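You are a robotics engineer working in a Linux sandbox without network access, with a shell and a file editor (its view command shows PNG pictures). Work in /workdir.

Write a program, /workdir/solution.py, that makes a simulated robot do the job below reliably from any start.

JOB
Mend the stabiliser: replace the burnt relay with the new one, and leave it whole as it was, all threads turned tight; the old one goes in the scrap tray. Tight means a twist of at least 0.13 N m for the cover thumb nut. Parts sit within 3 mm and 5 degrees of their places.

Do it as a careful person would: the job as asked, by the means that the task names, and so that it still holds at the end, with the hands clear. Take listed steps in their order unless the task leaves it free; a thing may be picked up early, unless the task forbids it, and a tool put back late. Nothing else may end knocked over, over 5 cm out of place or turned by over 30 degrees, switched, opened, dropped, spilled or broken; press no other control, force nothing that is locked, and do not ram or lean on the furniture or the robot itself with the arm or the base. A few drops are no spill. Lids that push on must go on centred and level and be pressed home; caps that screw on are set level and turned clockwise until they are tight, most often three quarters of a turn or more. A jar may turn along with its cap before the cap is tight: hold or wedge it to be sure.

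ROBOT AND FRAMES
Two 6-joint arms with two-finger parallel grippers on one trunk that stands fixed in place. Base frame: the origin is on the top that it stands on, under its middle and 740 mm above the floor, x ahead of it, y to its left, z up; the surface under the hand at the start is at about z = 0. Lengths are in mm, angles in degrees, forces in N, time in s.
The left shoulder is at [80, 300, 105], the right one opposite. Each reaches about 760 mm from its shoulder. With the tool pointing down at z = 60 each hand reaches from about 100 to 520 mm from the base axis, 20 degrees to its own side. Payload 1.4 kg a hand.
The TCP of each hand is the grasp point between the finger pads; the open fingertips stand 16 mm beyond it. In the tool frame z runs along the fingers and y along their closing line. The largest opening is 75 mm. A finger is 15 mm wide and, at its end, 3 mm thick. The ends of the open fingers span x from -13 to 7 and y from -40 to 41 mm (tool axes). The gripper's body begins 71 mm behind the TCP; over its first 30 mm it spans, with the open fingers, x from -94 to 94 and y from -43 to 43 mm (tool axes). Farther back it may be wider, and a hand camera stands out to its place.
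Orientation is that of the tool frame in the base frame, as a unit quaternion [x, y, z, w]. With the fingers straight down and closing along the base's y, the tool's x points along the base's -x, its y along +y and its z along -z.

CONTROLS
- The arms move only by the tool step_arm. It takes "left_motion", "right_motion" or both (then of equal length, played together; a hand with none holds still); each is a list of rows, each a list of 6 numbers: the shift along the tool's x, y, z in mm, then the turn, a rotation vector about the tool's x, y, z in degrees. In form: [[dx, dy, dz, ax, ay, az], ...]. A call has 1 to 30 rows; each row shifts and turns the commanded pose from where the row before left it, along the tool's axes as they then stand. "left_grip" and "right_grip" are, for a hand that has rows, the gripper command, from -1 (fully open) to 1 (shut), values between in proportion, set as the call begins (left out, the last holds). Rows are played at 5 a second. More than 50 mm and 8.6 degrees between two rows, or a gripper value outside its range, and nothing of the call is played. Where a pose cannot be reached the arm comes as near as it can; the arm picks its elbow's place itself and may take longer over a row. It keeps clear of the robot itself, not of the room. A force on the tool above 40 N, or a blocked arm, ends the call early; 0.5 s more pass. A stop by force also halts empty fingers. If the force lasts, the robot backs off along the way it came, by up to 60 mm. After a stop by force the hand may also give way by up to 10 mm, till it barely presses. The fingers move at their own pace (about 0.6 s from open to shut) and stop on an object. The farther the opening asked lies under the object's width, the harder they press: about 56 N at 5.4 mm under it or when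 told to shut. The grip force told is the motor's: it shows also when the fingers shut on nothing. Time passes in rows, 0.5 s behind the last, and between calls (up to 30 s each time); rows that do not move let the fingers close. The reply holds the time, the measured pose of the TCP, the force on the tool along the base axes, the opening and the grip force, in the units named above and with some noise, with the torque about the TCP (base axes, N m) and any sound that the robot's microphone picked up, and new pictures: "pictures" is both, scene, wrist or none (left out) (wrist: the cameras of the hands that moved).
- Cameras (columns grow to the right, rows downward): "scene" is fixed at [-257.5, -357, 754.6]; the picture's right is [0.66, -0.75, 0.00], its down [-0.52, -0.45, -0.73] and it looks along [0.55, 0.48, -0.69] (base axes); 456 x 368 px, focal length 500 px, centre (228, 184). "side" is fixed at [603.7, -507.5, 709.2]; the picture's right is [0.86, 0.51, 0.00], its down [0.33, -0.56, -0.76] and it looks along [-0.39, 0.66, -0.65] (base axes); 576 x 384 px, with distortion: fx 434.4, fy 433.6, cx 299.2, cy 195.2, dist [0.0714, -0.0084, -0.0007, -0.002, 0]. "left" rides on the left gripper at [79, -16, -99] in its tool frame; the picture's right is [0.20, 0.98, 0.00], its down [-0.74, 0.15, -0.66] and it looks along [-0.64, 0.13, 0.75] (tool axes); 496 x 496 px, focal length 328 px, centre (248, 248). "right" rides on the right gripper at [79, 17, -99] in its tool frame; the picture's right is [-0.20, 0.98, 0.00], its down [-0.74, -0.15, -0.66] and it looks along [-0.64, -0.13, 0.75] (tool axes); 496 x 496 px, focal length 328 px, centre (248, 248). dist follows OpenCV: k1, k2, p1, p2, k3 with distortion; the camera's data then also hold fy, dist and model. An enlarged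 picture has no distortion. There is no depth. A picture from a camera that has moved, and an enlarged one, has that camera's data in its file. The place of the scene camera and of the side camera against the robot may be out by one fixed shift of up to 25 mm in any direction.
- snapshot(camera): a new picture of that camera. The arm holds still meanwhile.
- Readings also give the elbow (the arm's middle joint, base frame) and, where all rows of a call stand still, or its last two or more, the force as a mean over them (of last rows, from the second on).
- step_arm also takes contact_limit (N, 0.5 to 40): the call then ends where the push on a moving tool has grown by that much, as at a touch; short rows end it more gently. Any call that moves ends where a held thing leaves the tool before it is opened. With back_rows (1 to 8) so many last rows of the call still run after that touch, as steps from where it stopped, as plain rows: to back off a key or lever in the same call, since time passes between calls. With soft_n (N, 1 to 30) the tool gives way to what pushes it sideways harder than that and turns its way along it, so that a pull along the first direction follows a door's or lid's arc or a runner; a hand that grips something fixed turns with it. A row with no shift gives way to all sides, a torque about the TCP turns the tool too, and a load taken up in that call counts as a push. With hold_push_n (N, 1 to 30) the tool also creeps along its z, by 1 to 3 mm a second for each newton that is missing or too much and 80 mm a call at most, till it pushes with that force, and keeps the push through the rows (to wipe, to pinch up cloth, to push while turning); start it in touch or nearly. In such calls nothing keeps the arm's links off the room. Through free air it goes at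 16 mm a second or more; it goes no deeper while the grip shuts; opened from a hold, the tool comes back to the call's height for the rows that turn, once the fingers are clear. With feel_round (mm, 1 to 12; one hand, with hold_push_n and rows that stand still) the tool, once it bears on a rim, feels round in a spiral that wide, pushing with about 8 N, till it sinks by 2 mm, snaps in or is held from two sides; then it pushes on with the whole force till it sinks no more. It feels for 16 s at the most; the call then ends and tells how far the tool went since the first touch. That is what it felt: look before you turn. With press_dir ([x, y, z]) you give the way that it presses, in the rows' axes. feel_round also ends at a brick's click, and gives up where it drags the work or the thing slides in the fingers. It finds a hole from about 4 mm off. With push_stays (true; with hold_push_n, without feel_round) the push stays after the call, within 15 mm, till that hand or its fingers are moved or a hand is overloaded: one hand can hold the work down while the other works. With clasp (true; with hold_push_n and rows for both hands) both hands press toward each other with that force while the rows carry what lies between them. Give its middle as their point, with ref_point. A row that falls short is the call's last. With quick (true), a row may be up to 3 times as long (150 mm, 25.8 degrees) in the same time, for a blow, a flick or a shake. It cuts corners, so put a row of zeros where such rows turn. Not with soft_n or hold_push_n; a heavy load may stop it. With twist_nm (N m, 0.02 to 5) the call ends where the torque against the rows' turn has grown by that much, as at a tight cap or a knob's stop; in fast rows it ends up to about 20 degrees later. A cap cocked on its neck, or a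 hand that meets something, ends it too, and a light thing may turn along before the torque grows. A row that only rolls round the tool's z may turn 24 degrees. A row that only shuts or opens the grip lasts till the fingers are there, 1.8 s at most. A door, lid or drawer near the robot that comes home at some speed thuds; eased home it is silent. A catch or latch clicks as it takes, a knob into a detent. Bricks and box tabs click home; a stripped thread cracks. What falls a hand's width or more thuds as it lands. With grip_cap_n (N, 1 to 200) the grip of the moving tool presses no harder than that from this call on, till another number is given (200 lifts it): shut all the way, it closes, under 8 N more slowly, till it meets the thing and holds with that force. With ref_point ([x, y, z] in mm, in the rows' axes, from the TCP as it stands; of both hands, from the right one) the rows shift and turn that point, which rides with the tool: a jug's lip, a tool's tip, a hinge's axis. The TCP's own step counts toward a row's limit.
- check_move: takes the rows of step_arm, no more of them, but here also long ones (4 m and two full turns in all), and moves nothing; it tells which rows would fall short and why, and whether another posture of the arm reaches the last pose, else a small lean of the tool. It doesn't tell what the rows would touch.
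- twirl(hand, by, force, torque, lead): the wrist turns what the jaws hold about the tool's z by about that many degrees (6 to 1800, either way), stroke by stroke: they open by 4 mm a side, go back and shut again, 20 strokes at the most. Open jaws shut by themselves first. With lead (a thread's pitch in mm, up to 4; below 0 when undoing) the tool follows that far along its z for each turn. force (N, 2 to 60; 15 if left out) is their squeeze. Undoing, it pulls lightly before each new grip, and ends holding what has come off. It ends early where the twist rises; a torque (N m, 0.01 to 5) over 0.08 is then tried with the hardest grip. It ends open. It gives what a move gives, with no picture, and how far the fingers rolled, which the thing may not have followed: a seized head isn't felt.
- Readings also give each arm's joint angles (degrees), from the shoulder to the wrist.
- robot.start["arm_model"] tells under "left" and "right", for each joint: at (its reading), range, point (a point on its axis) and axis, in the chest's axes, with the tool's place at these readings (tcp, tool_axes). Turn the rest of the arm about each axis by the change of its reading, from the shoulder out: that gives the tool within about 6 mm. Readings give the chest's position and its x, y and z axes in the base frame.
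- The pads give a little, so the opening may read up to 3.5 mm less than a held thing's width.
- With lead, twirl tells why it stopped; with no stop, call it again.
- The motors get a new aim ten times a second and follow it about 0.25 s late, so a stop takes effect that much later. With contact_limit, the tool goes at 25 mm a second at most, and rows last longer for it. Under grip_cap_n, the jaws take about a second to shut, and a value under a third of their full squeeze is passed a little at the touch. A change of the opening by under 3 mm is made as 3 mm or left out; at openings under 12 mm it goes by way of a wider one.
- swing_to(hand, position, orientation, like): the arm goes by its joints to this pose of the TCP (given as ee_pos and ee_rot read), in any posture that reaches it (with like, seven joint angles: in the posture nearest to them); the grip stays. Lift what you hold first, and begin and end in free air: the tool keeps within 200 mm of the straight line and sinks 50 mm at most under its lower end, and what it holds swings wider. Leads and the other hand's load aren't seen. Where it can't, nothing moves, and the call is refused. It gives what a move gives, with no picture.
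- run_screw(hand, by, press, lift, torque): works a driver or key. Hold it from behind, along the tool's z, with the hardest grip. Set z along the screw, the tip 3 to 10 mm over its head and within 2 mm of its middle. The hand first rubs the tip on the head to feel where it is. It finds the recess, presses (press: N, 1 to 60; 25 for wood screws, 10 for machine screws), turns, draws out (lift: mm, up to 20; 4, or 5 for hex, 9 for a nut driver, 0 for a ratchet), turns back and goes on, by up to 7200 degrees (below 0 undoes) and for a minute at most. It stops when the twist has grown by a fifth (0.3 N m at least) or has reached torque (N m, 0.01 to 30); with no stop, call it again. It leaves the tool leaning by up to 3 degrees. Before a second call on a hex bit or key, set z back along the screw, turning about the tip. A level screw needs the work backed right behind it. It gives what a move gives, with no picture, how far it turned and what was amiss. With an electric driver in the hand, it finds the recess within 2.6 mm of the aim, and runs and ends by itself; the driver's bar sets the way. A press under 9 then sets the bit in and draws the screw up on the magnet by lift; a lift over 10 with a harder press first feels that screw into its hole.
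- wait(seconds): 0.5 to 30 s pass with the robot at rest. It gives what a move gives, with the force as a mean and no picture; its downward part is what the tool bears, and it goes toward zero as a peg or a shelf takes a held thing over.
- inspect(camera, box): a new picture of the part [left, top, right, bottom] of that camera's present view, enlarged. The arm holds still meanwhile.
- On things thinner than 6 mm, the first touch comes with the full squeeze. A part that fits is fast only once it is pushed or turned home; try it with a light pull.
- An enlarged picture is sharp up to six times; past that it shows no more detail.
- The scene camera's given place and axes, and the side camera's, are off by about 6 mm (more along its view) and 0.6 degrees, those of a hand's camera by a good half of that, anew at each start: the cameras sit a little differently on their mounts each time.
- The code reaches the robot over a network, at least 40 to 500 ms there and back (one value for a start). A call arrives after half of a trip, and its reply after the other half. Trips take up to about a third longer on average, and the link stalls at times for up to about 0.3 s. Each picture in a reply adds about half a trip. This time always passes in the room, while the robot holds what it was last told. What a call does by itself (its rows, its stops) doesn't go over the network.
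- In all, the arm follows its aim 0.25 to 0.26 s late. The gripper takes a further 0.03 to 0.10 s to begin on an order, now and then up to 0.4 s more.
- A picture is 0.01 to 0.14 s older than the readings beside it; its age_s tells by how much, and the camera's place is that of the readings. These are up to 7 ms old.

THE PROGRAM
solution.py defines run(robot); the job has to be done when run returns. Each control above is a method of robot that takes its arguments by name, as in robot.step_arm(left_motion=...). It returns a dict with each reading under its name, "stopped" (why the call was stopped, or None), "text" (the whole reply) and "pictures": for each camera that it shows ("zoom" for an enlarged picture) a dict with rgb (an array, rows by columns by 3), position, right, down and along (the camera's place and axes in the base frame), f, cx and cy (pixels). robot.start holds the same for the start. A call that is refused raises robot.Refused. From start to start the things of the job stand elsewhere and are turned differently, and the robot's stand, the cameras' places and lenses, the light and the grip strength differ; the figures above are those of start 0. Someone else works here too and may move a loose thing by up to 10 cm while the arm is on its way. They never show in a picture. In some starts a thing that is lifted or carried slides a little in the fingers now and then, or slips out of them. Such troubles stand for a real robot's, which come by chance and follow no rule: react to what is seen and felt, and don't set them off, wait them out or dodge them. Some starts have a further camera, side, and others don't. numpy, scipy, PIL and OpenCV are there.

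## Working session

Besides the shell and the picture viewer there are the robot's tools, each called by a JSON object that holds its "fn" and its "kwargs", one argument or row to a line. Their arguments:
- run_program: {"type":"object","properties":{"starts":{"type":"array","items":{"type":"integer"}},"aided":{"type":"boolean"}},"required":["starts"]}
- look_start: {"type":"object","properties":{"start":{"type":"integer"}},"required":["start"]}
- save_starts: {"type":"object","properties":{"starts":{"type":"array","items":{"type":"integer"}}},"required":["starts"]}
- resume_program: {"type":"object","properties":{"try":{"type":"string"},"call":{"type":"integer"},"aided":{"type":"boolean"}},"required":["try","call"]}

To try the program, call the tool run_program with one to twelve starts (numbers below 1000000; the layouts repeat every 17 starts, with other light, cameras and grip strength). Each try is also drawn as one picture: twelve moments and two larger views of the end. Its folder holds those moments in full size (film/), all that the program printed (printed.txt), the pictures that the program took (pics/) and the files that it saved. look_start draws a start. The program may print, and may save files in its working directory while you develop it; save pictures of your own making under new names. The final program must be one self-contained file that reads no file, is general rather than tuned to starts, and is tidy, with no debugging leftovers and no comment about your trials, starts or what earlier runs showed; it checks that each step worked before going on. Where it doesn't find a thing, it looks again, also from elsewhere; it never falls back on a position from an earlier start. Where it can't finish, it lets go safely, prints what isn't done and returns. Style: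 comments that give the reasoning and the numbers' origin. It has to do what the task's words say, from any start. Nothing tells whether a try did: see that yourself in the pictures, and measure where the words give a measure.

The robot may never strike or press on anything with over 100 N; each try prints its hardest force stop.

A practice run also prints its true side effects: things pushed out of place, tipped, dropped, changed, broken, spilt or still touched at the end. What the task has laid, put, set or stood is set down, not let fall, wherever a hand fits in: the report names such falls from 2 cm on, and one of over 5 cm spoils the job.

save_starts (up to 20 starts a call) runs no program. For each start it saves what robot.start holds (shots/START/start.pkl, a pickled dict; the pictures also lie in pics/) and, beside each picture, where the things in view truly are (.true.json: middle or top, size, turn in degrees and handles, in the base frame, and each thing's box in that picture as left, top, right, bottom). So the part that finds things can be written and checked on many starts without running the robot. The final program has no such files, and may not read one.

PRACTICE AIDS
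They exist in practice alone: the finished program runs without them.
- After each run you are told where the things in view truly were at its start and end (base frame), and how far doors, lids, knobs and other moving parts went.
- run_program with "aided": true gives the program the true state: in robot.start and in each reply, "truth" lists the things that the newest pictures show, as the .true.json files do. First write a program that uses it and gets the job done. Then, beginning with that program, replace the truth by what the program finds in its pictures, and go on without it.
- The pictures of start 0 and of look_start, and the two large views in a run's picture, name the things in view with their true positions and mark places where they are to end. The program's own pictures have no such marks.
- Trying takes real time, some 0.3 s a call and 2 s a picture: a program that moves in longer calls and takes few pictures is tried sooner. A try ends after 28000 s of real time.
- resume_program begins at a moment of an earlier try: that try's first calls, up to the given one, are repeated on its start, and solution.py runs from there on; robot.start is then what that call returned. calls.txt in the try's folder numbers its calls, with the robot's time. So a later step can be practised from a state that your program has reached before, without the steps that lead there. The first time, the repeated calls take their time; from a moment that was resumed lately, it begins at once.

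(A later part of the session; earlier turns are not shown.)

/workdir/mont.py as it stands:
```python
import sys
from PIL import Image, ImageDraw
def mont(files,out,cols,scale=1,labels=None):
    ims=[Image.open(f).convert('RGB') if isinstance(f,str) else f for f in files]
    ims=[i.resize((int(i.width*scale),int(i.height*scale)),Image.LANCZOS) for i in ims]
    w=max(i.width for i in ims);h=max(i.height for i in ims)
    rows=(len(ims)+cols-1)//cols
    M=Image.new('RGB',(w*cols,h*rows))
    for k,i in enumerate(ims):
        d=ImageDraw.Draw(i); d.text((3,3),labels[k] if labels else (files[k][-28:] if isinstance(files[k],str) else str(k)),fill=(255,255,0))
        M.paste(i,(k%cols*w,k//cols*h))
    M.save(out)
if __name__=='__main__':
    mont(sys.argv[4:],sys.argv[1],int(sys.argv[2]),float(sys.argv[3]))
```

View /workdir/v/a.png

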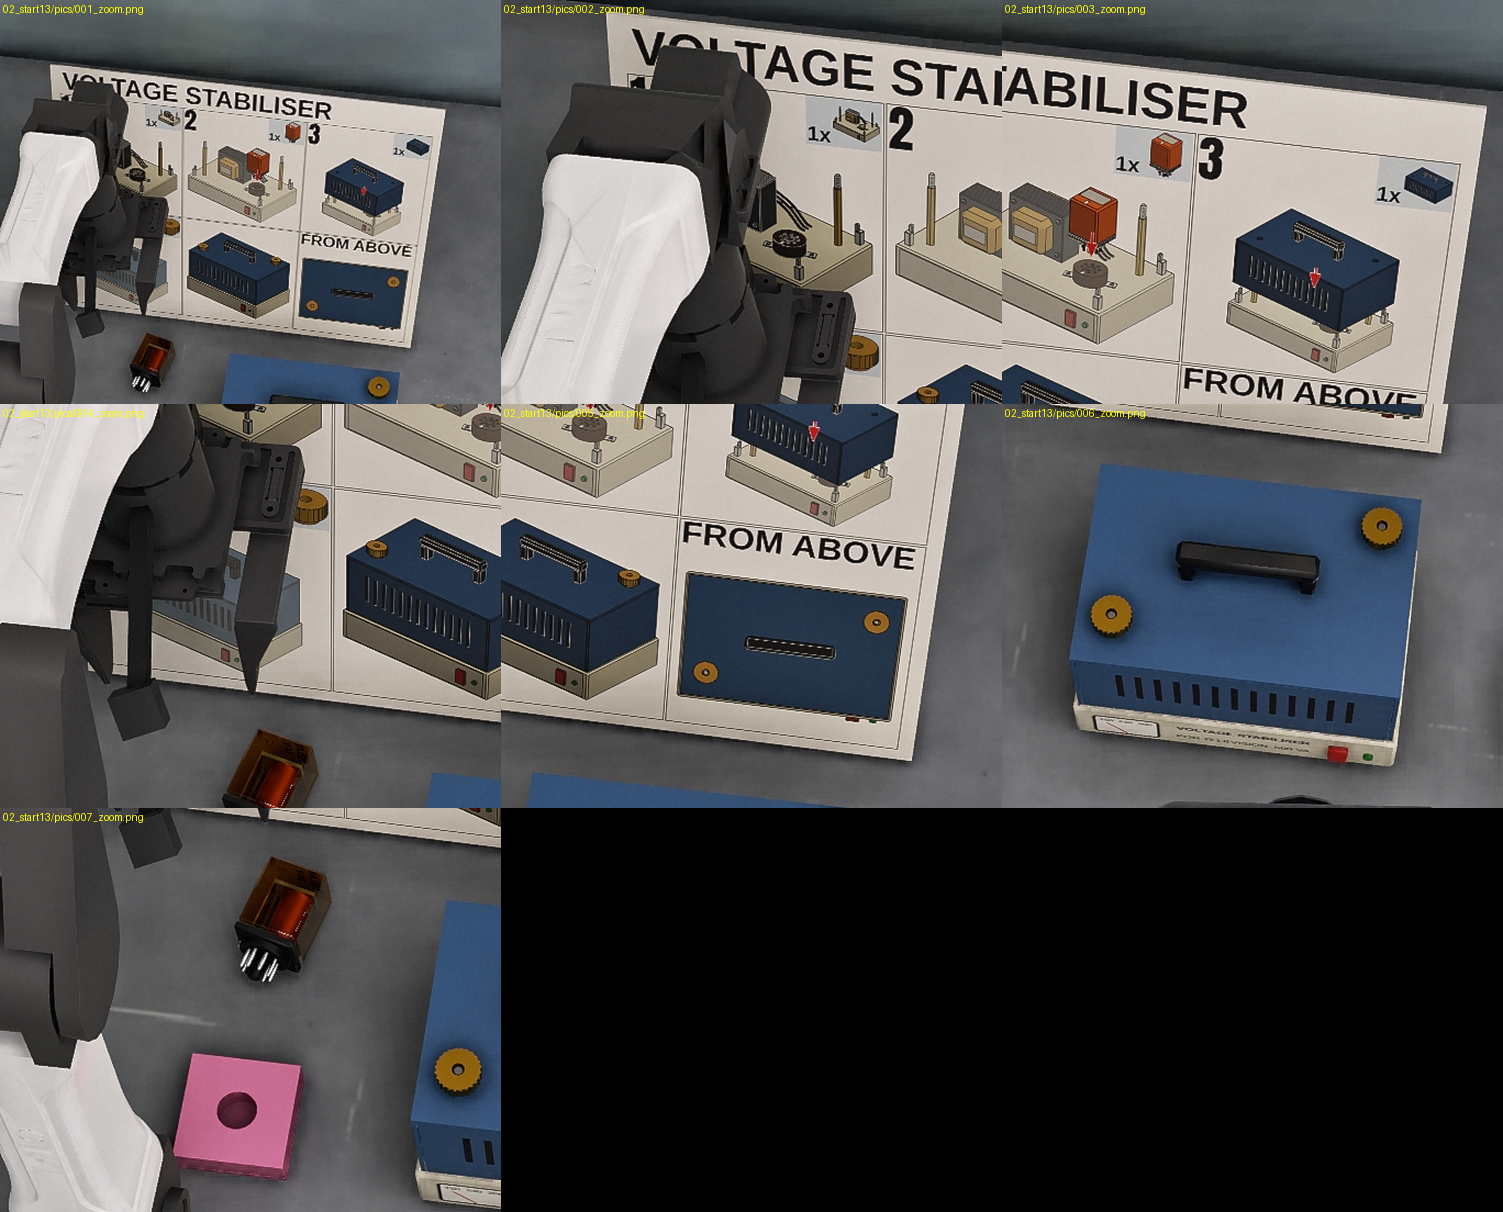

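```bash
cd /workdir; cat runs/002_start13/calls.txt; cat > kin.py <<'E'
import numpy as np, pickle
from scipy.spatial.transform import Rotation as Rot
class Arm:
    def __init__(s,start,side):
        m=start['arm_model'][side]; idx=[0,1,3,4,5,6]
        s.at=np.array(m['at'])[idx]; s.rng=np.array(m['range'])[idx]
        c=np.array(start['chest position'])
        s.pt=np.array(m['point'])[idx]+c; s.ax=np.array(m['axis'])[idx]; s.ax/=np.linalg.norm(s.ax,axis=1)[:,None]
        s.tcp=np.array(m['tcp'])+c; s.R=np.array(m['tool_axes']).T
    def fk(s,q,full=False):
        R=np.eye(3);t=np.zeros(3);P=[];A=[]
        for i in range(6):
            P.append(R@s.pt[i]+t);A.append(R@s.ax[i])
            r=Rot.from_rotvec(s.ax[i]*np.radians(q[i]-s.at[i])).as_matrix()
            t=t+R@(s.pt[i]-r@s.pt[i]);R=R@r
        if full: return R@s.tcp+t,R@s.R,np.array(P),np.array(A)
        return R@s.tcp+t,R@s.R
    def ik(s,p,R,q0=None,lim=True):
        q=np.array(s.at if q0 is None else q0,float)
        for it in range(100):
            pp,RR,P,A=s.fk(q,True)
            e=np.r_[p-pp,200*Rot.from_matrix(R@RR.T).as_rotvec()]
            if np.linalg.norm(e)<.05:break
            J=np.r_[np.cross(A,pp-P).T,200*A.T]
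            dq=np.degrees(np.linalg.solve(J.T@J+25*np.eye(6),J.T@e))
            q+=dq*min(1,20/abs(dq).max())
            if lim:q=np.clip(q,s.rng[:,0],s.rng[:,1])
        return q,np.linalg.norm(e)
if __name__=='__main__':
    st=pickle.load(open('shots/0/start.pkl','rb'))
    a=Arm(st,'left')
    D=np.diag([-1.,1,-1])
    for tilt in (0,5,10,20,30,45):
      print('tilt',tilt)
      for r in (100,150,200,250,300,350,400,450,500,550):
        ok=[]
        R=Rot.from_euler('y',-tilt,degrees=True).as_matrix()@D
        for z in range(0,500,10):
            q,e=a.ik(np.array([60+r,300,z]),R)
            if e<.5: ok.append(z)
        print('  ',r,(min(ok),max(ok)) if ok else None,end='')
      print()
E
python3 kin.py
```

```text
1 0.1 s inspect
2 0.1 s inspect
3 0.2 s inspect
4 0.3 s inspect
5 0.4 s inspect
6 0.4 s inspect
7 0.5 s inspect
tilt 0
   100 (0, 150)   150 (0, 170)   200 (0, 170)   250 (0, 170)   300 (0, 160)   350 (0, 140)   400 (0, 110)   450 (0, 50)   500 None   550 None
tilt 5
   100 (0, 150)   150 (0, 180)   200 (0, 190)   250 (0, 190)   300 (0, 190)   350 (0, 170)   400 (0, 140)   450 (0, 90)   500 None   550 None
tilt 10
   100 (0, 170)   150 (0, 190)   200 (0, 210)   250 (0, 210)   300 (0, 210)   350 (0, 200)   400 (0, 170)   450 (0, 120)   500 (0, 40)   550 None
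tilt 20
   100 (0, 190)   150 (0, 220)   200 (0, 250)   250 (0, 260)   300 (0, 260)   350 (0, 250)   400 (0, 220)   450 (0, 190)   500 (0, 130)   550 (0, 30)
tilt 30
   100 (0, 220)   150 (0, 260)   200 (0, 290)   250 (0, 300)   300 (0, 300)   350 (0, 300)   400 (0, 280)   450 (0, 250)   500 (0, 200)   550 (0, 130)
tilt 45
   100 (60, 290)   150 (0, 330)   200 (0, 360)   250 (0, 370)   300 (0, 370)   350 (0, 370)   400 (0, 350)   450 (0, 330)   500 (0, 290)   550 (0, 240)
```

```bash
cd /workdir; cat > solution.py <<'E'
import numpy as np
def run(robot):
    def s(**k):
        r=robot.step_arm(**k)
        print(k if len(str(k))<150 else str(k)[:150]); print('   ',r['t'],r['left_ee_pos'],r['left_ee_rot'],r['left_force'],r['left_wrist_torque'],r['left_joint angles'],r['left_opening'],r['stopped'])
        return r
    Z=[0]*6
    r=s(left_motion=[Z]); print(r['text']); print(r.keys())
    s(left_motion=[Z])
    s(left_motion=[[10,0,0,0,0,0]]*5)
    s(left_motion=[Z])
    s(left_motion=[Z]*5)
    for i in range(4): s(left_motion=[[1,0,0,0,0,0]])
    for i in range(8): s(left_motion=[[-1,0,0,0,0,0]])
    for i in range(6): s(left_motion=[[0,1,0,0,0,0]])
    for i in range(8): s(left_motion=[[0,-1,0,0,0,0]])
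    for i in range(6): s(left_motion=[[0,0,1,0,0,0]])
    for i in range(10): s(left_motion=[[0,0,-1,0,0,0]])
    for i in range(4): s(left_motion=[[0,0,0,0,0,1]])
    for i in range(4): s(left_motion=[[0,0,0,0,0,-1]])
    r=robot.check_move(left_motion=[[0,0,-100,0,0,0]]); print(r)
    s(left_motion=[[0,0,-20,0,0,0]]*5)
    s(left_motion=[[0,0,20,0,0,0]]*5)
    r=s(left_motion=[[0,0,10,0,0,0]]*14,contact_limit=5,left_grip=1); print(r['text'])
    s(left_motion=[Z]*3)
    s(left_motion=[[0,0,2,0,0,0]])
    s(left_motion=[[0,0,2,0,0,0]])
    s(left_motion=[[0,0,2,0,0,0]])
    s(left_motion=[[0,0,2,0,0,0]])
    s(left_motion=[[0,0,-10,0,0,0]]*3)
E
```

```text
(no output)
```

{"fn": "run_program", "kwargs": {
  "starts": [0],
  "aided": true
}}

```text
start 0: the program ran to its end; ended at 81 s after 65 calls; force stops 0; side effects: none; picture: runs/003_start0/film.png
truly, at the start (base frame, mm): stabiliser cover middle [253.0, 10.0, 99.0], turned -90.0 degrees; new relay middle [359.0, 175.0, 18.0], turned 20.0 degrees; cover thumb nut middle [289.0, -62.0, 129.0], turned -90.0 degrees; cover thumb nut middle [217.0, 82.0, 129.0], turned -90.0 degrees; scrap top [238.0, -220.0, 4.0], turned -90.0 degrees; scrap tray middle [238.0, -220.0, 13.0], turned -90.0 degrees; relay holder middle [223.0, 210.0, 10.0], turned -90.0 degrees; leaflet middle [547.0, 65.0, 133.0], turned -99.0 degrees; voltage stabiliser middle [253.0, 10.0, 67.0], turned -90.0 degrees
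truly, at the end (base frame, mm): stabiliser cover middle [253.0, 10.0, 99.0], turned -90.0 degrees; new relay middle [359.0, 175.0, 18.0], turned 20.0 degrees; cover thumb nut middle [289.0, -62.0, 129.0], turned -90.0 degrees; cover thumb nut middle [217.0, 82.0, 129.0], turned -90.0 degrees; scrap top [238.0, -220.0, 4.0], turned -90.0 degrees; relay holder middle [223.0, 210.0, 10.0], turned -90.0 degrees; scrap tray middle [238.0, -220.0, 13.0], turned -90.0 degrees; voltage stabiliser middle [253.0, 10.0, 67.0], turned -90.0 degrees; leaflet middle [547.0, 65.0, 133.0], turned -99.0 degrees
[[0, 0, 10, 0, 0, 0], [0, 0, 10, 0, 0, 0], [0, 0, 10, 0, 0, 0], [0, 0, 10, 0, 0, 0], [0, 0, 10, 0, 0, 0], [0, 0, 10, 0, 0, 0], [0, 0, 
    73.5 [353.1, 292.3, 15.7] [0.0, 1.0, -0.004, 0.004] [1.0, 0.7, 1.6] [0.07, 0.05, -0.03] [1.1, 18.3, 0.0, 108.6, 52.5, 89.5, 1.1] 0.0 stopped in row 7 (left hand): the force on the tool changed by as much as was asked; the commanded pose now lies on the row's line, as far along as the tool got
t: 73.5
left_ee_pos: [353.1, 292.3, 15.7]
left_ee_rot: [0.0, 1.0, -0.004, 0.004]
left_force: [1.0, 0.7, 1.6]
left_wrist_torque: [0.07, 0.05, -0.03]
left_opening: 0.0
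left_grasp_force: 43.0
left_joint angles: [1.1, 18.3, 0.0, 108.6, 52.5, 89.5, 1.1]
left_elbow: [163.0, 297.9, 355.9]
right_ee_pos: [398.5, -295.4, 123.9]
right_ee_rot: [0.002, 1.0, 0.004, -0.005]
right_force: [-0.6, 0.1, -0.5]
right_wrist_torque: [0.03, 0.0, 0.0]
right_opening: 74.9
right_grasp_force: 0.1
right_joint angles: [0.5, 25.5, 0.0, 73.6, 81.5, 89.6, 0.7]
right_elbow: [194.0, -299.1, 342.9]
left joints allow a turn about the tool's z of: [120.0, -120.0]
chest position: [0.0, -0.1, 105.0]
chest axes: [[1.0, 0.0, 0.0], [0.0, 1.0, 0.0], [0.0, 0.0, 1.0]]
stopped in row 7 (left hand): the force on the tool changed by as much as was asked; the commanded pose now lies on the row's line, as far along as the tool got
{'left_motion': [[0, 0, 0, 0, 0, 0], [0, 0, 0, 0, 0, 0], [0, 0, 0, 0, 0, 0]]}
    75.1 [352.5, 292.4, 15.8] [0.0, 1.0, -0.004, 0.004] [-1.9, -0.5, -0.3] [-0.05, -0.05, -0.02] [1.0, 18.4, 0.0, 108.6, 52.7, 89.5, 1.1] 0.0 None
{'left_motion': [[0, 0, 2, 0, 0, 0]]}
    76.3 [352.8, 292.4, 15.6] [0.0, 1.0, -0.004, 0.004] [-1.1, 1.2, 1.0] [-0.03, -0.01, 0.02] [1.0, 18.4, 0.0, 108.6, 52.6, 89.5, 1.1] 0.0 None
{'left_motion': [[0, 0, 2, 0, 0, 0]]}
    77.5 [352.9, 292.1, 15.6] [0.0, 1.0, -0.004, 0.004] [1.5, -0.9, 1.5] [-0.04, 0.05, 0.0] [1.1, 18.4, 0.0, 108.6, 52.5, 89.5, 1.1] 0.0 None
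{'left_motion': [[0, 0, 2, 0, 0, 0]]}
    78.6 [353.0, 292.2, 15.4] [0.0, 1.0, -0.004, 0.004] [1.0, 0.6, 4.3] [0.03, 0.0, -0.03] [1.1, 18.4, 0.0, 108.6, 52.5, 89.5, 1.1] 0.0 None
{'left_motion': [[0, 0, 2, 0, 0, 0]]}
    79.7 [353.0, 292.2, 15.3] [0.0, 1.0, -0.004, 0.004] [1.1, 0.2, 4.8] [0.06, 0.0, -0.02] [1.1, 18.4, 0.0, 108.6, 52.5, 89.5, 1.1] 0.0 None
{'left_motion': [[0, 0, -10, 0, 0, 0], [0, 0, -10, 0, 0, 0], [0, 0, -10, 0, 0, 0]]}
    81.3 [348.2, 292.4, 31.5] [0.0, 1.0, -0.004, -0.01] [-0.2, -0.3, -2.2] [0.01, -0.05, 0.01] [1.1, 17.5, 0.0, 106.2, 57.4, 89.5, 1.1] 0.0 None
```

```bash
cd /workdir; cat runs/003*/printed.txt
```

```text
{'left_motion': [[0, 0, 0, 0, 0, 0]]}
    1.0 [397.4, 295.0, 120.8] [-0.001, 1.0, -0.004, -0.002] [-0.1, -0.6, -0.5] [-0.01, 0.0, -0.01] [0.5, 24.8, 0.0, 75.3, 80.2, 89.5, 0.6] 74.9 None
t: 1.0
left_ee_pos: [397.4, 295.0, 120.8]
left_ee_rot: [-0.001, 1.0, -0.004, -0.002]
left_force: [-0.1, -0.6, -0.5]
left_mean force: [0.07, -0.01, 0.21]
left_wrist_torque: [-0.01, 0.0, -0.01]
left_opening: 74.9
left_grasp_force: 0.0
left_joint angles: [0.5, 24.8, 0.0, 75.3, 80.2, 89.5, 0.6]
left_elbow: [191.0, 299.0, 345.2]
right_ee_pos: [398.4, -295.5, 123.9]
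right_ee_rot: [0.002, 1.0, 0.004, -0.005]
right_force: [0.3, -0.1, -0.5]
right_mean force: [0.25, -0.06, -0.01]
right_wrist_torque: [0.0, 0.03, 0.03]
right_opening: 74.9
right_grasp_force: 0.0
right_joint angles: [0.5, 25.5, 0.0, 73.6, 81.5, 89.6, 0.7]
right_elbow: [194.0, -299.1, 342.9]
left joints allow a turn about the tool's z of: [120.0, -120.0]
chest position: [0.0, -0.1, 105.0]
chest axes: [[1.0, 0.0, 0.0], [0.0, 1.0, 0.0], [0.0, 0.0, 1.0]]
dict_keys(['stopped', 'text', 't', 'left_ee_pos', 'left_ee_rot', 'left_force', 'left_mean force', 'left_wrist_torque', 'left_opening', 'left_grasp_force', 'left_joint angles', 'left_elbow', 'right_ee_pos', 'right_ee_rot', 'right_force', 'right_mean force', 'right_wrist_torque', 'right_opening', 'right_grasp_force', 'right_joint angles', 'right_elbow', "left joints allow a turn about the tool's z of", 'chest position', 'chest axes', 'truth', 'pictures'])
{'left_motion': [[0, 0, 0, 0, 0, 0]]}
    2.2 [397.4, 295.0, 120.8] [-0.001, 1.0, -0.004, -0.002] [-0.1, -0.4, 0.6] [0.0, -0.01, 0.0] [0.5, 24.8, 0.0, 75.3, 80.2, 89.5, 0.6] 74.9 None
{'left_motion': [[10, 0, 0, 0, 0, 0], [10, 0, 0, 0, 0, 0], [10, 0, 0, 0, 0, 0], [10, 0, 0, 0, 0, 0], [10, 0, 0, 0, 0, 0]]}
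    4.2 [348.8, 294.8, 119.8] [0.0, 1.0, -0.004, -0.008] [4.7, 0.6, 1.5] [0.0, 0.06, -0.04] [0.7, 14.1, 0.0, 90.0, 76.7, 89.5, 0.6] 74.9 None
{'left_motion': [[0, 0, 0, 0, 0, 0]]}
    5.4 [347.8, 294.9, 119.4] [0.0, 1.0, -0.004, -0.008] [2.9, -0.4, 1.5] [0.0, 0.05, 0.0] [0.6, 13.9, 0.0, 90.3, 76.7, 89.5, 0.6] 74.9 None
{'left_motion': [[0, 0, 0, 0, 0, 0], [0, 0, 0, 0, 0, 0], [0, 0, 0, 0, 0, 0], [0, 0, 0, 0, 0, 0], [0, 0, 0, 0, 0, 0]]}
    7.3 [347.8, 294.9, 119.4] [0.0, 1.0, -0.004, -0.009] [3.0, -0.3, 1.4] [0.02, 0.07, 0.01] [0.6, 13.9, 0.0, 90.4, 76.7, 89.5, 0.6] 74.9 None
{'left_motion': [[1, 0, 0, 0, 0, 0]]}
    8.4 [347.7, 294.9, 119.4] [0.0, 1.0, -0.004, -0.009] [2.9, 0.5, 0.5] [-0.01, 0.06, 0.0] [0.6, 13.9, 0.0, 90.4, 76.7, 89.5, 0.6] 74.9 None
{'left_motion': [[1, 0, 0, 0, 0, 0]]}
    9.6 [346.2, 295.3, 120.0] [0.0, 1.0, -0.004, -0.008] [2.7, -0.2, 0.4] [-0.01, 0.03, -0.02] [0.6, 13.6, 0.0, 90.7, 76.7, 89.5, 0.6] 74.9 None
{'left_motion': [[1, 0, 0, 0, 0, 0]]}
    10.7 [345.2, 295.0, 119.7] [0.0, 1.0, -0.004, -0.008] [3.1, -0.2, 1.3] [0.03, 0.06, 0.0] [0.6, 13.3, 0.0, 91.1, 76.5, 89.5, 0.6] 74.9 None
{'left_motion': [[1, 0, 0, 0, 0, 0]]}
    11.8 [344.3, 295.0, 119.7] [0.0, 1.0, -0.004, -0.007] [3.3, 0.2, 0.7] [-0.02, 0.06, -0.02] [0.6, 13.0, 0.0, 91.4, 76.4, 89.5, 0.6] 74.9 None
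{'left_motion': [[-1, 0, 0, 0, 0, 0]]}
    13.0 [343.9, 295.4, 119.7] [0.0, 1.0, -0.004, -0.008] [0.1, 0.1, 0.1] [0.0, 0.0, 0.01] [0.6, 13.0, 0.0, 91.4, 76.5, 89.5, 0.6] 74.9 None
{'left_motion': [[-1, 0, 0, 0, 0, 0]]}
    14.3 [344.4, 294.8, 119.5] [0.0, 1.0, -0.004, -0.007] [2.0, 0.8, -0.1] [-0.03, 0.02, -0.04] [0.7, 13.0, 0.0, 91.4, 76.3, 89.5, 0.6] 74.9 None
{'left_motion': [[-1, 0, 0, 0, 0, 0]]}
    15.5 [344.1, 295.9, 119.7] [-0.001, 1.0, -0.004, -0.008] [-2.8, 0.8, -1.8] [0.0, -0.05, 0.01] [0.5, 13.0, 0.0, 91.4, 76.5, 89.5, 0.6] 74.9 None
{'left_motion': [[-1, 0, 0, 0, 0, 0]]}
    16.6 [344.4, 295.5, 119.8] [0.0, 1.0, -0.004, -0.007] [-1.4, 0.1, -1.5] [-0.01, 0.0, 0.01] [0.6, 13.0, 0.0, 91.4, 76.4, 89.5, 0.6] 74.9 None
{'left_motion': [[-1, 0, 0, 0, 0, 0]]}
    17.8 [346.0, 295.1, 121.5] [0.0, 1.0, -0.004, -0.004] [-2.2, -0.5, -1.3] [0.0, -0.01, -0.02] [0.6, 13.0, 0.0, 90.9, 76.4, 89.5, 0.6] 74.9 None
{'left_motion': [[-1, 0, 0, 0, 0, 0]]}
    19.1 [346.5, 295.0, 121.7] [0.0, 1.0, -0.004, -0.003] [-3.3, 0.5, -0.9] [0.01, -0.01, 0.01] [0.6, 13.1, 0.0, 90.8, 76.4, 89.5, 0.6] 74.9 None
{'left_motion': [[-1, 0, 0, 0, 0, 0]]}
    20.3 [347.1, 294.7, 121.7] [0.0, 1.0, -0.004, -0.003] [-5.6, 0.0, -3.3] [-0.03, -0.03, 0.0] [0.7, 13.1, 0.0, 90.7, 76.4, 89.5, 0.6] 74.9 None
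{'left_motion': [[-1, 0, 0, 0, 0, 0]]}
    21.4 [348.8, 295.1, 120.9] [0.0, 1.0, -0.004, -0.004] [-1.3, -0.4, -1.4] [0.03, -0.03, -0.03] [0.6, 13.6, 0.0, 90.3, 76.4, 89.5, 0.6] 74.9 None
{'left_motion': [[0, 1, 0, 0, 0, 0]]}
    22.7 [349.1, 295.3, 120.7] [-0.001, 1.0, -0.004, -0.003] [-2.5, -0.4, -1.0] [0.02, 0.0, 0.01] [0.5, 13.6, 0.0, 90.3, 76.4, 89.5, 0.6] 74.9 None
{'left_motion': [[0, 1, 0, 0, 0, 0]]}
    23.9 [349.3, 295.8, 120.7] [-0.001, 1.0, -0.004, -0.003] [-0.9, 0.3, -1.3] [0.0, -0.01, 0.04] [0.4, 13.6, 0.0, 90.3, 76.4, 89.5, 0.6] 74.9 None
{'left_motion': [[0, 1, 0, 0, 0, 0]]}
    25.0 [349.3, 296.2, 120.7] [-0.001, 1.0, -0.004, -0.003] [-3.8, -0.9, -2.0] [0.0, 0.02, 0.03] [0.4, 13.6, 0.0, 90.3, 76.4, 89.5, 0.5] 74.9 None
{'left_motion': [[0, 1, 0, 0, 0, 0]]}
    26.2 [350.0, 297.4, 121.2] [-0.002, 1.0, -0.004, -0.002] [-0.7, -0.9, -0.6] [-0.01, 0.04, 0.03] [0.2, 13.7, 0.0, 90.1, 76.4, 89.5, 0.4] 74.9 None
{'left_motion': [[0, 1, 0, 0, 0, 0]]}
    27.5 [350.0, 298.3, 121.2] [-0.002, 1.0, -0.004, -0.002] [-2.8, -0.7, -1.3] [0.0, 0.01, 0.04] [0.0, 13.7, 0.0, 90.1, 76.4, 89.5, 0.2] 74.9 None
{'left_motion': [[0, 1, 0, 0, 0, 0]]}
    28.7 [350.1, 299.3, 121.5] [-0.002, 1.0, -0.004, -0.002] [-2.7, -1.1, -2.6] [0.02, 0.02, 0.05] [-0.2, 13.7, 0.0, 90.1, 76.4, 89.5, 0.0] 74.9 None
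{'left_motion': [[0, -1, 0, 0, 0, 0]]}
    29.8 [350.2, 299.2, 121.5] [-0.002, 1.0, -0.004, -0.002] [-2.7, -0.5, -2.3] [0.02, 0.01, 0.04] [-0.2, 13.7, 0.0, 90.1, 76.4, 89.5, 0.0] 74.9 None
{'left_motion': [[0, -1, 0, 0, 0, 0]]}
    30.9 [350.2, 298.8, 121.5] [-0.001, 1.0, -0.004, -0.002] [-3.0, 0.5, -1.0] [0.01, -0.02, -0.01] [-0.1, 13.7, 0.0, 90.0, 76.4, 89.5, 0.1] 74.9 None
{'left_motion': [[0, -1, 0, 0, 0, 0]]}
    32.1 [350.4, 298.0, 121.2] [0.0, 1.0, -0.004, -0.002] [-4.8, 0.0, -1.8] [0.01, -0.02, 0.0] [0.1, 13.8, 0.0, 90.0, 76.4, 89.5, 0.1] 74.9 None
{'left_motion': [[0, -1, 0, 0, 0, 0]]}
    33.2 [350.4, 297.9, 121.3] [0.0, 1.0, -0.004, -0.002] [-2.8, -0.5, -1.2] [-0.01, 0.0, -0.01] [0.2, 13.7, 0.0, 90.0, 76.4, 89.5, 0.1] 74.9 None
{'left_motion': [[0, -1, 0, 0, 0, 0]]}
    34.3 [350.2, 297.1, 121.3] [0.0, 1.0, -0.004, -0.001] [-1.5, 0.4, -1.0] [-0.01, -0.01, -0.04] [0.3, 13.7, 0.0, 90.0, 76.4, 89.5, 0.2] 74.9 None
{'left_motion': [[0, -1, 0, 0, 0, 0]]}
    35.5 [350.4, 296.1, 121.2] [0.001, 1.0, -0.004, -0.002] [-1.1, 1.4, -0.7] [-0.01, -0.02, -0.07] [0.4, 13.7, 0.0, 90.0, 76.4, 89.5, 0.3] 74.9 None
{'left_motion': [[0, -1, 0, 0, 0, 0]]}
    36.6 [350.4, 295.6, 121.2] [0.001, 1.0, -0.004, -0.002] [-1.7, 1.1, -1.6] [-0.04, 0.01, -0.04] [0.5, 13.7, 0.0, 90.0, 76.4, 89.5, 0.4] 74.9 None
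{'left_motion': [[0, -1, 0, 0, 0, 0]]}
    37.8 [350.4, 294.5, 121.5] [0.001, 1.0, -0.004, -0.001] [-1.2, 1.0, -0.5] [-0.02, -0.03, -0.06] [0.7, 13.7, 0.0, 90.0, 76.4, 89.5, 0.7] 74.9 None
{'left_motion': [[0, 0, 1, 0, 0, 0]]}
    38.9 [350.6, 294.0, 121.4] [0.001, 1.0, -0.004, -0.001] [-0.4, 0.9, 0.5] [0.01, -0.01, -0.05] [0.8, 13.7, 0.0, 90.0, 76.4, 89.5, 0.8] 74.9 None
{'left_motion': [[0, 0, 1, 0, 0, 0]]}
    40.2 [350.7, 294.1, 121.3] [0.001, 1.0, -0.004, -0.001] [1.1, 0.4, 0.5] [0.03, 0.02, -0.03] [0.8, 13.8, 0.0, 90.0, 76.3, 89.5, 0.7] 74.9 None
{'left_motion': [[0, 0, 1, 0, 0, 0]]}
    41.3 [350.7, 293.7, 120.7] [0.0, 1.0, -0.004, 0.0] [1.8, 0.0, 1.6] [-0.01, 0.06, -0.01] [0.8, 13.7, 0.0, 90.1, 76.2, 89.5, 0.8] 74.9 None
{'left_motion': [[0, 0, 1, 0, 0, 0]]}
    42.5 [350.9, 293.6, 120.6] [0.001, 1.0, -0.004, 0.0] [3.1, 0.7, 2.5] [-0.01, 0.07, -0.08] [0.8, 13.7, 0.0, 90.2, 76.1, 89.5, 0.8] 74.9 None
{'left_motion': [[0, 0, 1, 0, 0, 0]]}
    43.7 [351.6, 293.9, 120.0] [0.0, 1.0, -0.004, 0.001] [0.2, -0.1, 0.9] [-0.04, 0.02, 0.0] [0.8, 13.8, 0.0, 90.2, 75.9, 89.5, 0.8] 74.9 None
{'left_motion': [[0, 0, 1, 0, 0, 0]]}
    44.8 [350.8, 294.0, 118.5] [0.0, 1.0, -0.004, -0.001] [-1.4, -0.4, 0.7] [-0.01, 0.08, -0.04] [0.8, 13.8, 0.0, 90.6, 75.7, 89.5, 0.7] 74.9 None
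{'left_motion': [[0, 0, -1, 0, 0, 0]]}
    46.0 [350.6, 293.8, 118.6] [0.0, 1.0, -0.004, -0.001] [-0.8, 1.0, 0.4] [0.02, -0.01, 0.0] [0.8, 13.8, 0.0, 90.6, 75.8, 89.5, 0.8] 74.9 None
{'left_motion': [[0, 0, -1, 0, 0, 0]]}
    47.1 [350.4, 293.8, 118.7] [0.0, 1.0, -0.004, -0.002] [-1.3, 0.7, 0.1] [0.03, -0.02, 0.02] [0.8, 13.8, 0.0, 90.6, 75.8, 89.5, 0.8] 74.9 None
{'left_motion': [[0, 0, -1, 0, 0, 0]]}
    48.3 [350.5, 293.8, 118.6] [0.0, 1.0, -0.004, -0.001] [-0.5, 0.2, 0.2] [0.0, -0.01, 0.0] [0.8, 13.8, 0.0, 90.6, 75.8, 89.5, 0.8] 74.9 None
{'left_motion': [[0, 0, -1, 0, 0, 0]]}
    49.5 [350.3, 293.8, 118.7] [0.0, 1.0, -0.004, -0.002] [-1.5, -0.2, -1.0] [0.01, 0.05, -0.04] [0.8, 13.8, 0.0, 90.5, 75.8, 89.5, 0.8] 74.9 None
{'left_motion': [[0, 0, -1, 0, 0, 0]]}
    50.7 [350.3, 293.7, 118.9] [0.0, 1.0, -0.004, -0.002] [-1.9, 0.5, -1.6] [-0.01, -0.02, -0.03] [0.8, 13.8, 0.0, 90.5, 75.9, 89.5, 0.8] 74.9 None
{'left_motion': [[0, 0, -1, 0, 0, 0]]}
    51.8 [349.9, 293.7, 119.3] [0.0, 1.0, -0.004, -0.003] [-0.9, -0.3, -1.6] [-0.01, -0.03, 0.02] [0.8, 13.8, 0.0, 90.5, 76.1, 89.5, 0.8] 74.9 None
{'left_motion': [[0, 0, -1, 0, 0, 0]]}
    52.9 [350.4, 294.0, 121.0] [0.0, 1.0, -0.004, -0.002] [-3.0, 0.1, -1.7] [-0.02, -0.04, -0.01] [0.8, 13.8, 0.0, 90.0, 76.3, 89.5, 0.8] 74.9 None
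{'left_motion': [[0, 0, -1, 0, 0, 0]]}
    54.0 [350.4, 293.7, 121.7] [0.0, 1.0, -0.004, -0.002] [-3.2, 0.3, -3.0] [0.01, -0.07, -0.01] [0.8, 13.8, 0.0, 89.9, 76.5, 89.5, 0.8] 74.9 None
{'left_motion': [[0, 0, -1, 0, 0, 0]]}
    55.2 [350.3, 293.6, 122.5] [0.001, 1.0, -0.004, -0.002] [-2.9, 0.0, -0.8] [0.01, -0.01, -0.02] [0.8, 13.8, 0.0, 89.7, 76.7, 89.5, 0.8] 74.9 None
{'left_motion': [[0, 0, -1, 0, 0, 0]]}
    56.3 [350.4, 293.7, 123.2] [0.001, 1.0, -0.004, -0.001] [-2.4, 0.9, -1.3] [0.04, -0.05, -0.03] [0.8, 13.8, 0.0, 89.5, 76.8, 89.5, 0.8] 74.9 None
{'left_motion': [[0, 0, 0, 0, 0, 1]]}
    57.4 [350.8, 293.5, 123.5] [0.002, 1.0, -0.004, 0.0] [0.2, 0.7, 0.0] [0.02, 0.0, 0.05] [0.9, 13.8, 0.0, 89.4, 76.8, 89.5, 0.6] 74.9 None
{'left_motion': [[0, 0, 0, 0, 0, 1]]}
    58.6 [350.8, 293.9, 123.6] [0.009, 1.0, -0.004, 0.0] [-1.9, 1.0, -0.7] [0.01, 0.02, 0.04] [0.9, 13.8, 0.0, 89.4, 76.8, 89.5, -0.1] 74.9 None
{'left_motion': [[0, 0, 0, 0, 0, 1]]}
    59.8 [350.6, 293.9, 123.6] [0.019, 1.0, -0.004, -0.001] [-1.8, 0.9, -1.7] [0.0, -0.02, 0.06] [1.1, 13.8, 0.0, 89.4, 76.9, 89.5, -1.1] 74.9 None
{'left_motion': [[0, 0, 0, 0, 0, 1]]}
    60.9 [350.6, 294.2, 123.7] [0.026, 1.0, -0.004, -0.001] [-1.9, 1.1, -0.2] [-0.01, -0.02, 0.01] [1.1, 13.8, 0.0, 89.4, 76.9, 89.5, -1.9] 74.9 None
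{'left_motion': [[0, 0, 0, 0, 0, -1]]}
    62.2 [350.8, 294.0, 123.9] [0.025, 1.0, -0.004, -0.001] [-0.8, -0.4, -0.9] [-0.02, -0.01, 0.0] [1.2, 13.8, 0.0, 89.4, 76.9, 89.5, -1.8] 74.9 None
{'left_motion': [[0, 0, 0, 0, 0, -1]]}
    63.4 [350.8, 293.6, 123.9] [0.019, 1.0, -0.004, -0.001] [-0.5, 0.7, -1.4] [0.01, 0.0, -0.03] [1.1, 13.8, 0.0, 89.4, 76.9, 89.5, -1.0] 74.9 None
{'left_motion': [[0, 0, 0, 0, 0, -1]]}
    64.5 [350.7, 293.8, 123.9] [0.01, 1.0, -0.004, -0.001] [-1.5, 0.1, -1.8] [0.01, -0.06, -0.02] [1.0, 13.8, 0.0, 89.4, 76.9, 89.5, -0.2] 74.9 None
{'left_motion': [[0, 0, 0, 0, 0, -1]]}
    65.6 [350.8, 293.1, 123.8] [0.003, 1.0, -0.004, -0.001] [-2.0, -0.2, -1.5] [0.01, -0.02, -0.03] [1.0, 13.8, 0.0, 89.4, 76.9, 89.5, 0.6] 74.9 None
{'stopped': None, 'text': 'left hand would fall short: row 1 (row 1: joint 4 at its end (1 is at the shoulder); short by 56.0 mm and 0.0 degrees; no clear posture reaches the last pose from here; it does with the tool turned by [0.0, -15.0, 0.0] degrees about the base axes)', 'left hand would fall short': 'row 1 (row 1: joint 4 at its end (1 is at the shoulder); short by 56.0 mm and 0.0 degrees; no clear posture reaches the last pose from here; it does with the tool turned by [0.0, -15.0, 0.0] degrees about the base axes)', 'truth': [{'name': 'stabiliser cover', 'centre': [253.0, 10.0, 99.0], 'size': [186.0, 122.0, 106.0], 'yaw': -90.0, 'tilt': 0, 'foot_top_z': [46.0, 152.0], 'handles': [[253.0, 10.0, 146.0]]}, {'name': 'new relay', 'centre': [359.0, 175.0, 18.0], 'size': [35.0, 35.0, 67.0], 'yaw': 20.0, 'tilt': 90, 'foot_top_z': [0.0, 35.0]}, {'name': 'cover thumb nut', 'centre': [289.0, -62.0, 129.0], 'size': [22.0, 22.0, 13.0], 'yaw': -90.0, 'tilt': 0, 'foot_top_z': [122.0, 135.0]}, {'name': 'cover thumb nut', 'centre': [217.0, 82.0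, 129.0], 'size': [22.0, 22.0, 13.0], 'yaw': -90.0, 'tilt': 0, 'foot_top_z': [122.0, 135.0]}, {'name': 'scrap', 'top': [238.0, -220.0, 4.0], 'size': [114.0, 94.0], 'yaw': -90.0}, {'name': 'relay holder', 'centre': [223.0, 210.0, 10.0], 'size': [60.0, 60.0, 20.0], 'yaw': -90.0, 'tilt': 0, 'foot_top_z': [0.0, 20.0]}, {'name': 'scrap tray', 'centre': [238.0, -220.0, 13.0], 'size': [120.0, 100.0, 25.0], 'yaw': -90.0, 'tilt': 0, 'foot_top_z': [0.0, 25.0]}, {'name': 'leaflet', 'centre': [547.0, 65.0, 133.0], 'size': [420.0, 193.0, 265.0], 'yaw': -99.0, 'tilt': 0, 'foot_top_z': [0.0, 265.0]}, {'name': 'voltage stabiliser', 'centre': [253.0, 10.0, 67.0], 'size': [192.0, 128.0, 133.0], 'yaw': -90.0, 'tilt': 0, 'foot_top_z': [0.0, 133.0]}], 'pictures': {}}
{'left_motion': [[0, 0, -20, 0, 0, 0], [0, 0, -20, 0, 0, 0], [0, 0, -20, 0, 0, 0], [0, 0, -20, 0, 0, 0], [0, 0, -20, 0, 0, 0]]}
    67.7 [350.4, 293.3, 169.9] [0.002, 1.0, -0.004, 0.002] [0.3, -0.6, -0.2] [0.02, 0.03, -0.06] [0.9, 14.6, 0.0, 77.8, 87.4, 89.5, 0.7] 74.9 None
{'left_motion': [[0, 0, 20, 0, 0, 0], [0, 0, 20, 0, 0, 0], [0, 0, 20, 0, 0, 0], [0, 0, 20, 0, 0, 0], [0, 0, 20, 0, 0, 0]]}
    69.7 [352.1, 291.7, 74.7] [0.001, 1.0, -0.004, 0.004] [3.0, 1.4, 3.5] [0.02, 0.07, -0.05] [1.2, 14.6, 0.0, 99.6, 65.5, 89.5, 1.1] 74.9 None
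{'left_motion': [[0, 0, 10, 0, 0, 0], [0, 0, 10, 0, 0, 0], [0, 0, 10, 0, 0, 0], [0, 0, 10, 0, 0, 0], [0, 0, 10, 0, 0, 0], [0, 0, 10, 0, 0, 0], [0, 0, 
    73.5 [353.1, 292.3, 15.7] [0.0, 1.0, -0.004, 0.004] [1.0, 0.7, 1.6] [0.07, 0.05, -0.03] [1.1, 18.3, 0.0, 108.6, 52.5, 89.5, 1.1] 0.0 stopped in row 7 (left hand): the force on the tool changed by as much as was asked; the commanded pose now lies on the row's line, as far along as the tool got
t: 73.5
left_ee_pos: [353.1, 292.3, 15.7]
left_ee_rot: [0.0, 1.0, -0.004, 0.004]
left_force: [1.0, 0.7, 1.6]
left_wrist_torque: [0.07, 0.05, -0.03]
left_opening: 0.0
left_grasp_force: 43.0
left_joint angles: [1.1, 18.3, 0.0, 108.6, 52.5, 89.5, 1.1]
left_elbow: [163.0, 297.9, 355.9]
right_ee_pos: [398.5, -295.4, 123.9]
right_ee_rot: [0.002, 1.0, 0.004, -0.005]
right_force: [-0.6, 0.1, -0.5]
right_wrist_torque: [0.03, 0.0, 0.0]
right_opening: 74.9
right_grasp_force: 0.1
right_joint angles: [0.5, 25.5, 0.0, 73.6, 81.5, 89.6, 0.7]
right_elbow: [194.0, -299.1, 342.9]
left joints allow a turn about the tool's z of: [120.0, -120.0]
chest position: [0.0, -0.1, 105.0]
chest axes: [[1.0, 0.0, 0.0], [0.0, 1.0, 0.0], [0.0, 0.0, 1.0]]
stopped in row 7 (left hand): the force on the tool changed by as much as was asked; the commanded pose now lies on the row's line, as far along as the tool got
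{'left_motion': [[0, 0, 0, 0, 0, 0], [0, 0, 0, 0, 0, 0], [0, 0, 0, 0, 0, 0]]}
    75.1 [352.5, 292.4, 15.8] [0.0, 1.0, -0.004, 0.004] [-1.9, -0.5, -0.3] [-0.05, -0.05, -0.02] [1.0, 18.4, 0.0, 108.6, 52.7, 89.5, 1.1] 0.0 None
{'left_motion': [[0, 0, 2, 0, 0, 0]]}
    76.3 [352.8, 292.4, 15.6] [0.0, 1.0, -0.004, 0.004] [-1.1, 1.2, 1.0] [-0.03, -0.01, 0.02] [1.0, 18.4, 0.0, 108.6, 52.6, 89.5, 1.1] 0.0 None
{'left_motion': [[0, 0, 2, 0, 0, 0]]}
    77.5 [352.9, 292.1, 15.6] [0.0, 1.0, -0.004, 0.004] [1.5, -0.9, 1.5] [-0.04, 0.05, 0.0] [1.1, 18.4, 0.0, 108.6, 52.5, 89.5, 1.1] 0.0 None
{'left_motion': [[0, 0, 2, 0, 0, 0]]}
    78.6 [353.0, 292.2, 15.4] [0.0, 1.0, -0.004, 0.004] [1.0, 0.6, 4.3] [0.03, 0.0, -0.03] [1.1, 18.4, 0.0, 108.6, 52.5, 89.5, 1.1] 0.0 None
{'left_motion': [[0, 0, 2, 0, 0, 0]]}
    79.7 [353.0, 292.2, 15.3] [0.0, 1.0, -0.004, 0.004] [1.1, 0.2, 4.8] [0.06, 0.0, -0.02] [1.1, 18.4, 0.0, 108.6, 52.5, 89.5, 1.1] 0.0 None
{'left_motion': [[0, 0, -10, 0, 0, 0], [0, 0, -10, 0, 0, 0], [0, 0, -10, 0, 0, 0]]}
    81.3 [348.2, 292.4, 31.5] [0.0, 1.0, -0.004, -0.01] [-0.2, -0.3, -2.2] [0.01, -0.05, 0.01] [1.1, 17.5, 0.0, 106.2, 57.4, 89.5, 1.1] 0.0 None
```

```bash
cd /workdir; mkdir -p src; cat > src/lib0.py <<'E'
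import numpy as np, pickle
from scipy.spatial.transform import Rotation as Rot
DOWN=np.diag([-1.,1,-1])
def rot(axis,deg): return Rot.from_euler(axis,deg,degrees=True).as_matrix()
def aim(yaw,tilt=0,roll=0): return rot('z',yaw)@rot('y',-tilt)@DOWN@rot('z',roll)
def rv(R): return np.degrees(Rot.from_matrix(R).as_rotvec())
def unrv(v): return Rot.from_rotvec(np.radians(v)).as_matrix()
class Hand:
    def __init__(s,robot,side,log):
        s.robot,s.side,s.log=robot,side,log
        s.take(robot.start)
        s.base=np.array([60,300 if side=='left' else -300.])
    def take(s,r):
        s.r=r
        s.p=np.array(r[s.side+'_ee_pos']);s.R=Rot.from_quat(r[s.side+'_ee_rot']).as_matrix()
        s.F=np.array(r[s.side+'_force']);s.q=r[s.side+'_joint angles'];s.op=r[s.side+'_opening']
        s.T=r[s.side+'_wrist_torque']
        return r
    def say(s,tag=''):
        print(tag,s.side,'t',s.r['t'],s.p,'rv',np.round(rv(s.R@DOWN.T),1),'F',s.F,'T',s.T,'op',s.op,s.r[s.side+'_grasp_force'],'q',s.q,s.r['stopped'] or '', s.r.get('sound',''))
    def step(s,rows,grip=None,**k):
        k[s.side+'_motion']=[[float(x) for x in r] for r in rows]
        if grip is not None:k[s.side+'_grip']=grip
        return s.take(s.robot.step_arm(**k))
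    def rows(s,p,R,mm=25,deg=7):
        d=np.array(p)-s.p;w=rv(s.R.T@R)
        n=int(max(1,np.ceil(np.linalg.norm(d)/mm),np.ceil(np.linalg.norm(w)/deg)))
        return [np.r_[(s.R@unrv(w*i/n)).T@d/n,w/n] for i in range(n)]
    def go(s,p,R=None,tol=1.5,n=3,mm=25,deg=7,**k):
        R=s.R if R is None else R
        for i in range(n):
            rows=s.rows(p,R,mm,deg)
            for j in range(0,len(rows),30):
                s.step(rows[j:j+30],**k)
                if s.r['stopped']: s.say('STOP');return False
            if np.linalg.norm(p-s.p)<tol and np.linalg.norm(rv(s.R.T@R))<tol/2:break
        return True
    def grip(s,mm,**k):
        return s.step([[0]*6]*2,grip=float(np.clip(1-2*mm/75,-1,1)),**k)
    def yaw(s,p): return np.degrees(np.arctan2(p[1]-s.base[1],p[0]-s.base[0]))
    def snap(s,box=None,cam=None):
        cam=cam or s.side
        r=s.robot.snapshot(camera=cam) if box is None else s.robot.inspect(camera=cam,box=list(box))
        pic=r['pictures'][cam if box is None else 'zoom']
        s.log.append(dict(pic=pic,p=s.p,R=s.R,q=s.q,op=s.op,side=s.side,cam=cam,truth=r.get('truth')))
        return pic
def truth(r,name): return [t for t in r['truth'] if t['name']==name]
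E
cat > src/e1.py <<'E'
def run(robot):
    log=[]
    L=Hand(robot,'left',log);Rr=Hand(robot,'right',log)
    nuts=sorted([np.array(t['centre']) for t in truth(robot.start,'cover thumb nut')],key=lambda c:-c[1])
    for H,c in zip((L,Rr),nuts):
        home=H.p.copy(),H.R.copy()
        y=H.yaw(c)
        H.go(np.r_[H.base+.8*(H.p[:2]-H.base),210],aim(0,20),n=1)
        H.go(np.r_[H.base+.8*(c[:2]-H.base),220],aim(y,20));H.say();H.snap()
        H.go(np.r_[c[:2],200],aim(y,15));H.say();H.snap()
        H.go(np.r_[c[:2],170],aim(y,6));H.say();H.snap()
        H.snap([148,100,348,300])
        H.grip(30);H.snap();H.snap([188,150,308,270])
        H.grip(0);H.snap();H.snap([188,150,308,270])
        H.grip(75)
        H.go(np.r_[c[:2],200],aim(y,15),n=1)
        H.go(np.r_[H.base+.8*(home[0][:2]-H.base),210],aim(0,20),n=1)
    pickle.dump(log,open('log.pkl','wb'))
E
cat src/lib0.py src/e1.py > solution.py
```

```text
(no output)
```

{"fn": "run_program", "kwargs": {
  "starts": [0],
  "aided": true
}}

```text
start 0: the program ran to its end; ended at 53 s after 41 calls; force stops 0; side effects: none; picture: runs/004_start0/film.png
truly, at the start (base frame, mm): stabiliser cover middle [253.0, 10.0, 99.0], turned -90.0 degrees; new relay middle [359.0, 175.0, 18.0], turned 20.0 degrees; cover thumb nut middle [289.0, -62.0, 129.0], turned -90.0 degrees; cover thumb nut middle [217.0, 82.0, 129.0], turned -90.0 degrees; scrap top [238.0, -220.0, 4.0], turned -90.0 degrees; scrap tray middle [238.0, -220.0, 13.0], turned -90.0 degrees; relay holder middle [223.0, 210.0, 10.0], turned -90.0 degrees; leaflet middle [547.0, 65.0, 133.0], turned -99.0 degrees; voltage stabiliser middle [253.0, 10.0, 67.0], turned -90.0 degrees
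truly, at the end (base frame, mm): stabiliser cover middle [253.0, 10.0, 99.0], turned -90.0 degrees; new relay middle [359.0, 175.0, 18.0], turned 20.0 degrees; cover thumb nut middle [289.0, -62.0, 129.0], turned -90.0 degrees; cover thumb nut middle [217.0, 82.0, 129.0], turned -90.0 degrees; scrap top [238.0, -220.0, 4.0], turned -90.0 degrees; scrap tray middle [238.0, -220.0, 13.0], turned -90.0 degrees; relay holder middle [223.0, 210.0, 10.0], turned -90.0 degrees; leaflet middle [547.0, 65.0, 133.0], turned -99.0 degrees; voltage stabiliser middle [253.0, 10.0, 67.0], turned -90.0 degrees
 left t 6.9 [187.4 125.2 221.6] rv [ -9.4 -18.8 -53.4] F [ 1.1 -0.4  1.2] T [-0.04, -0.04, 0.02] op 74.9 0.0 q [54.0, -16.6, 0.0, 96.0, 80.4, 90.1, 0.0]  
 left t 10.1 [217.9  81.9 200.1] rv [ -7.  -13.6 -53.9] F [-0.7 -1.4  0. ] T [0.08, -0.02, 0.01] op 74.9 0.1 q [54.0, -2.2, 0.0, 88.7, 78.8, 89.8, -0.2]  
 left t 14.6 [215.9  82.  170.2] rv [ -2.9  -5.4 -54.3] F [-1.7  2.3 -1.1] T [-0.06, -0.06, -0.02] op 74.9 0.0 q [54.4, 4.2, 0.0, 89.2, 80.7, 89.9, 0.0]  
 right t 33.5 [ 243.9 -109.5  219.8] rv [  7.5 -18.9  45.8] F [-3.9 -4.  -4.5] T [0.07, -0.07, -0.03] op 74.9 0.1 q [46.4, -6.4, 0.0, 88.4, 78.2, 90.5, -0.1]  
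 right t 37.0 [289.4 -60.9 199.9] rv [  6.1 -14.2  46.3] F [-3.8 -3.  -3.9] T [0.0, -0.11, 0.01] op 74.9 0.0 q [46.1, 11.3, 0.0, 74.1, 79.6, 89.8, -0.3]  
 right t 39.1 [288.3 -61.7 171. ] rv [ 2.7 -5.7 45.7] F [-5.1 -4.6 -3.4] T [0.01, -0.08, -0.01] op 74.9 0.1 q [46.1, 18.4, 0.0, 71.9, 83.7, 89.8, 0.3]
```

```bash
cd /workdir; ls runs/004_start0 runs/004_start0/pics | tr '\n' ' '; cd runs/004_start0/pics; python3 /workdir/mont.py /workdir/v/a.png 4 0.9 $(ls *.png | grep -v ^000 | head -12)
```

```text
runs/004_start0: calls.txt film film.png log.pkl pics printed.txt solution.py  runs/004_start0/pics: 000_left.json 000_left.png 000_right.json 000_right.png 000_scene.json 000_scene.png 000_side.json 000_side.png 006_left.json 006_left.png 009_left.json 009_left.png 014_left.json 014_left.png 015_zoom.json 015_zoom.png 018_left.json 018_left.png 019_zoom.json 019_zoom.png 021_left.json 021_left.png 022_zoom.json 022_zoom.png 031_right.json 031_right.png 035_right.json 035_right.png 037_right.json 037_right.png 038_zoom.json 038_zoom.png 041_right.json 041_right.png 042_zoom.json 042_zoom.png 044_right.json 044_right.png 045_zoom.json 045_zoom.png 
```

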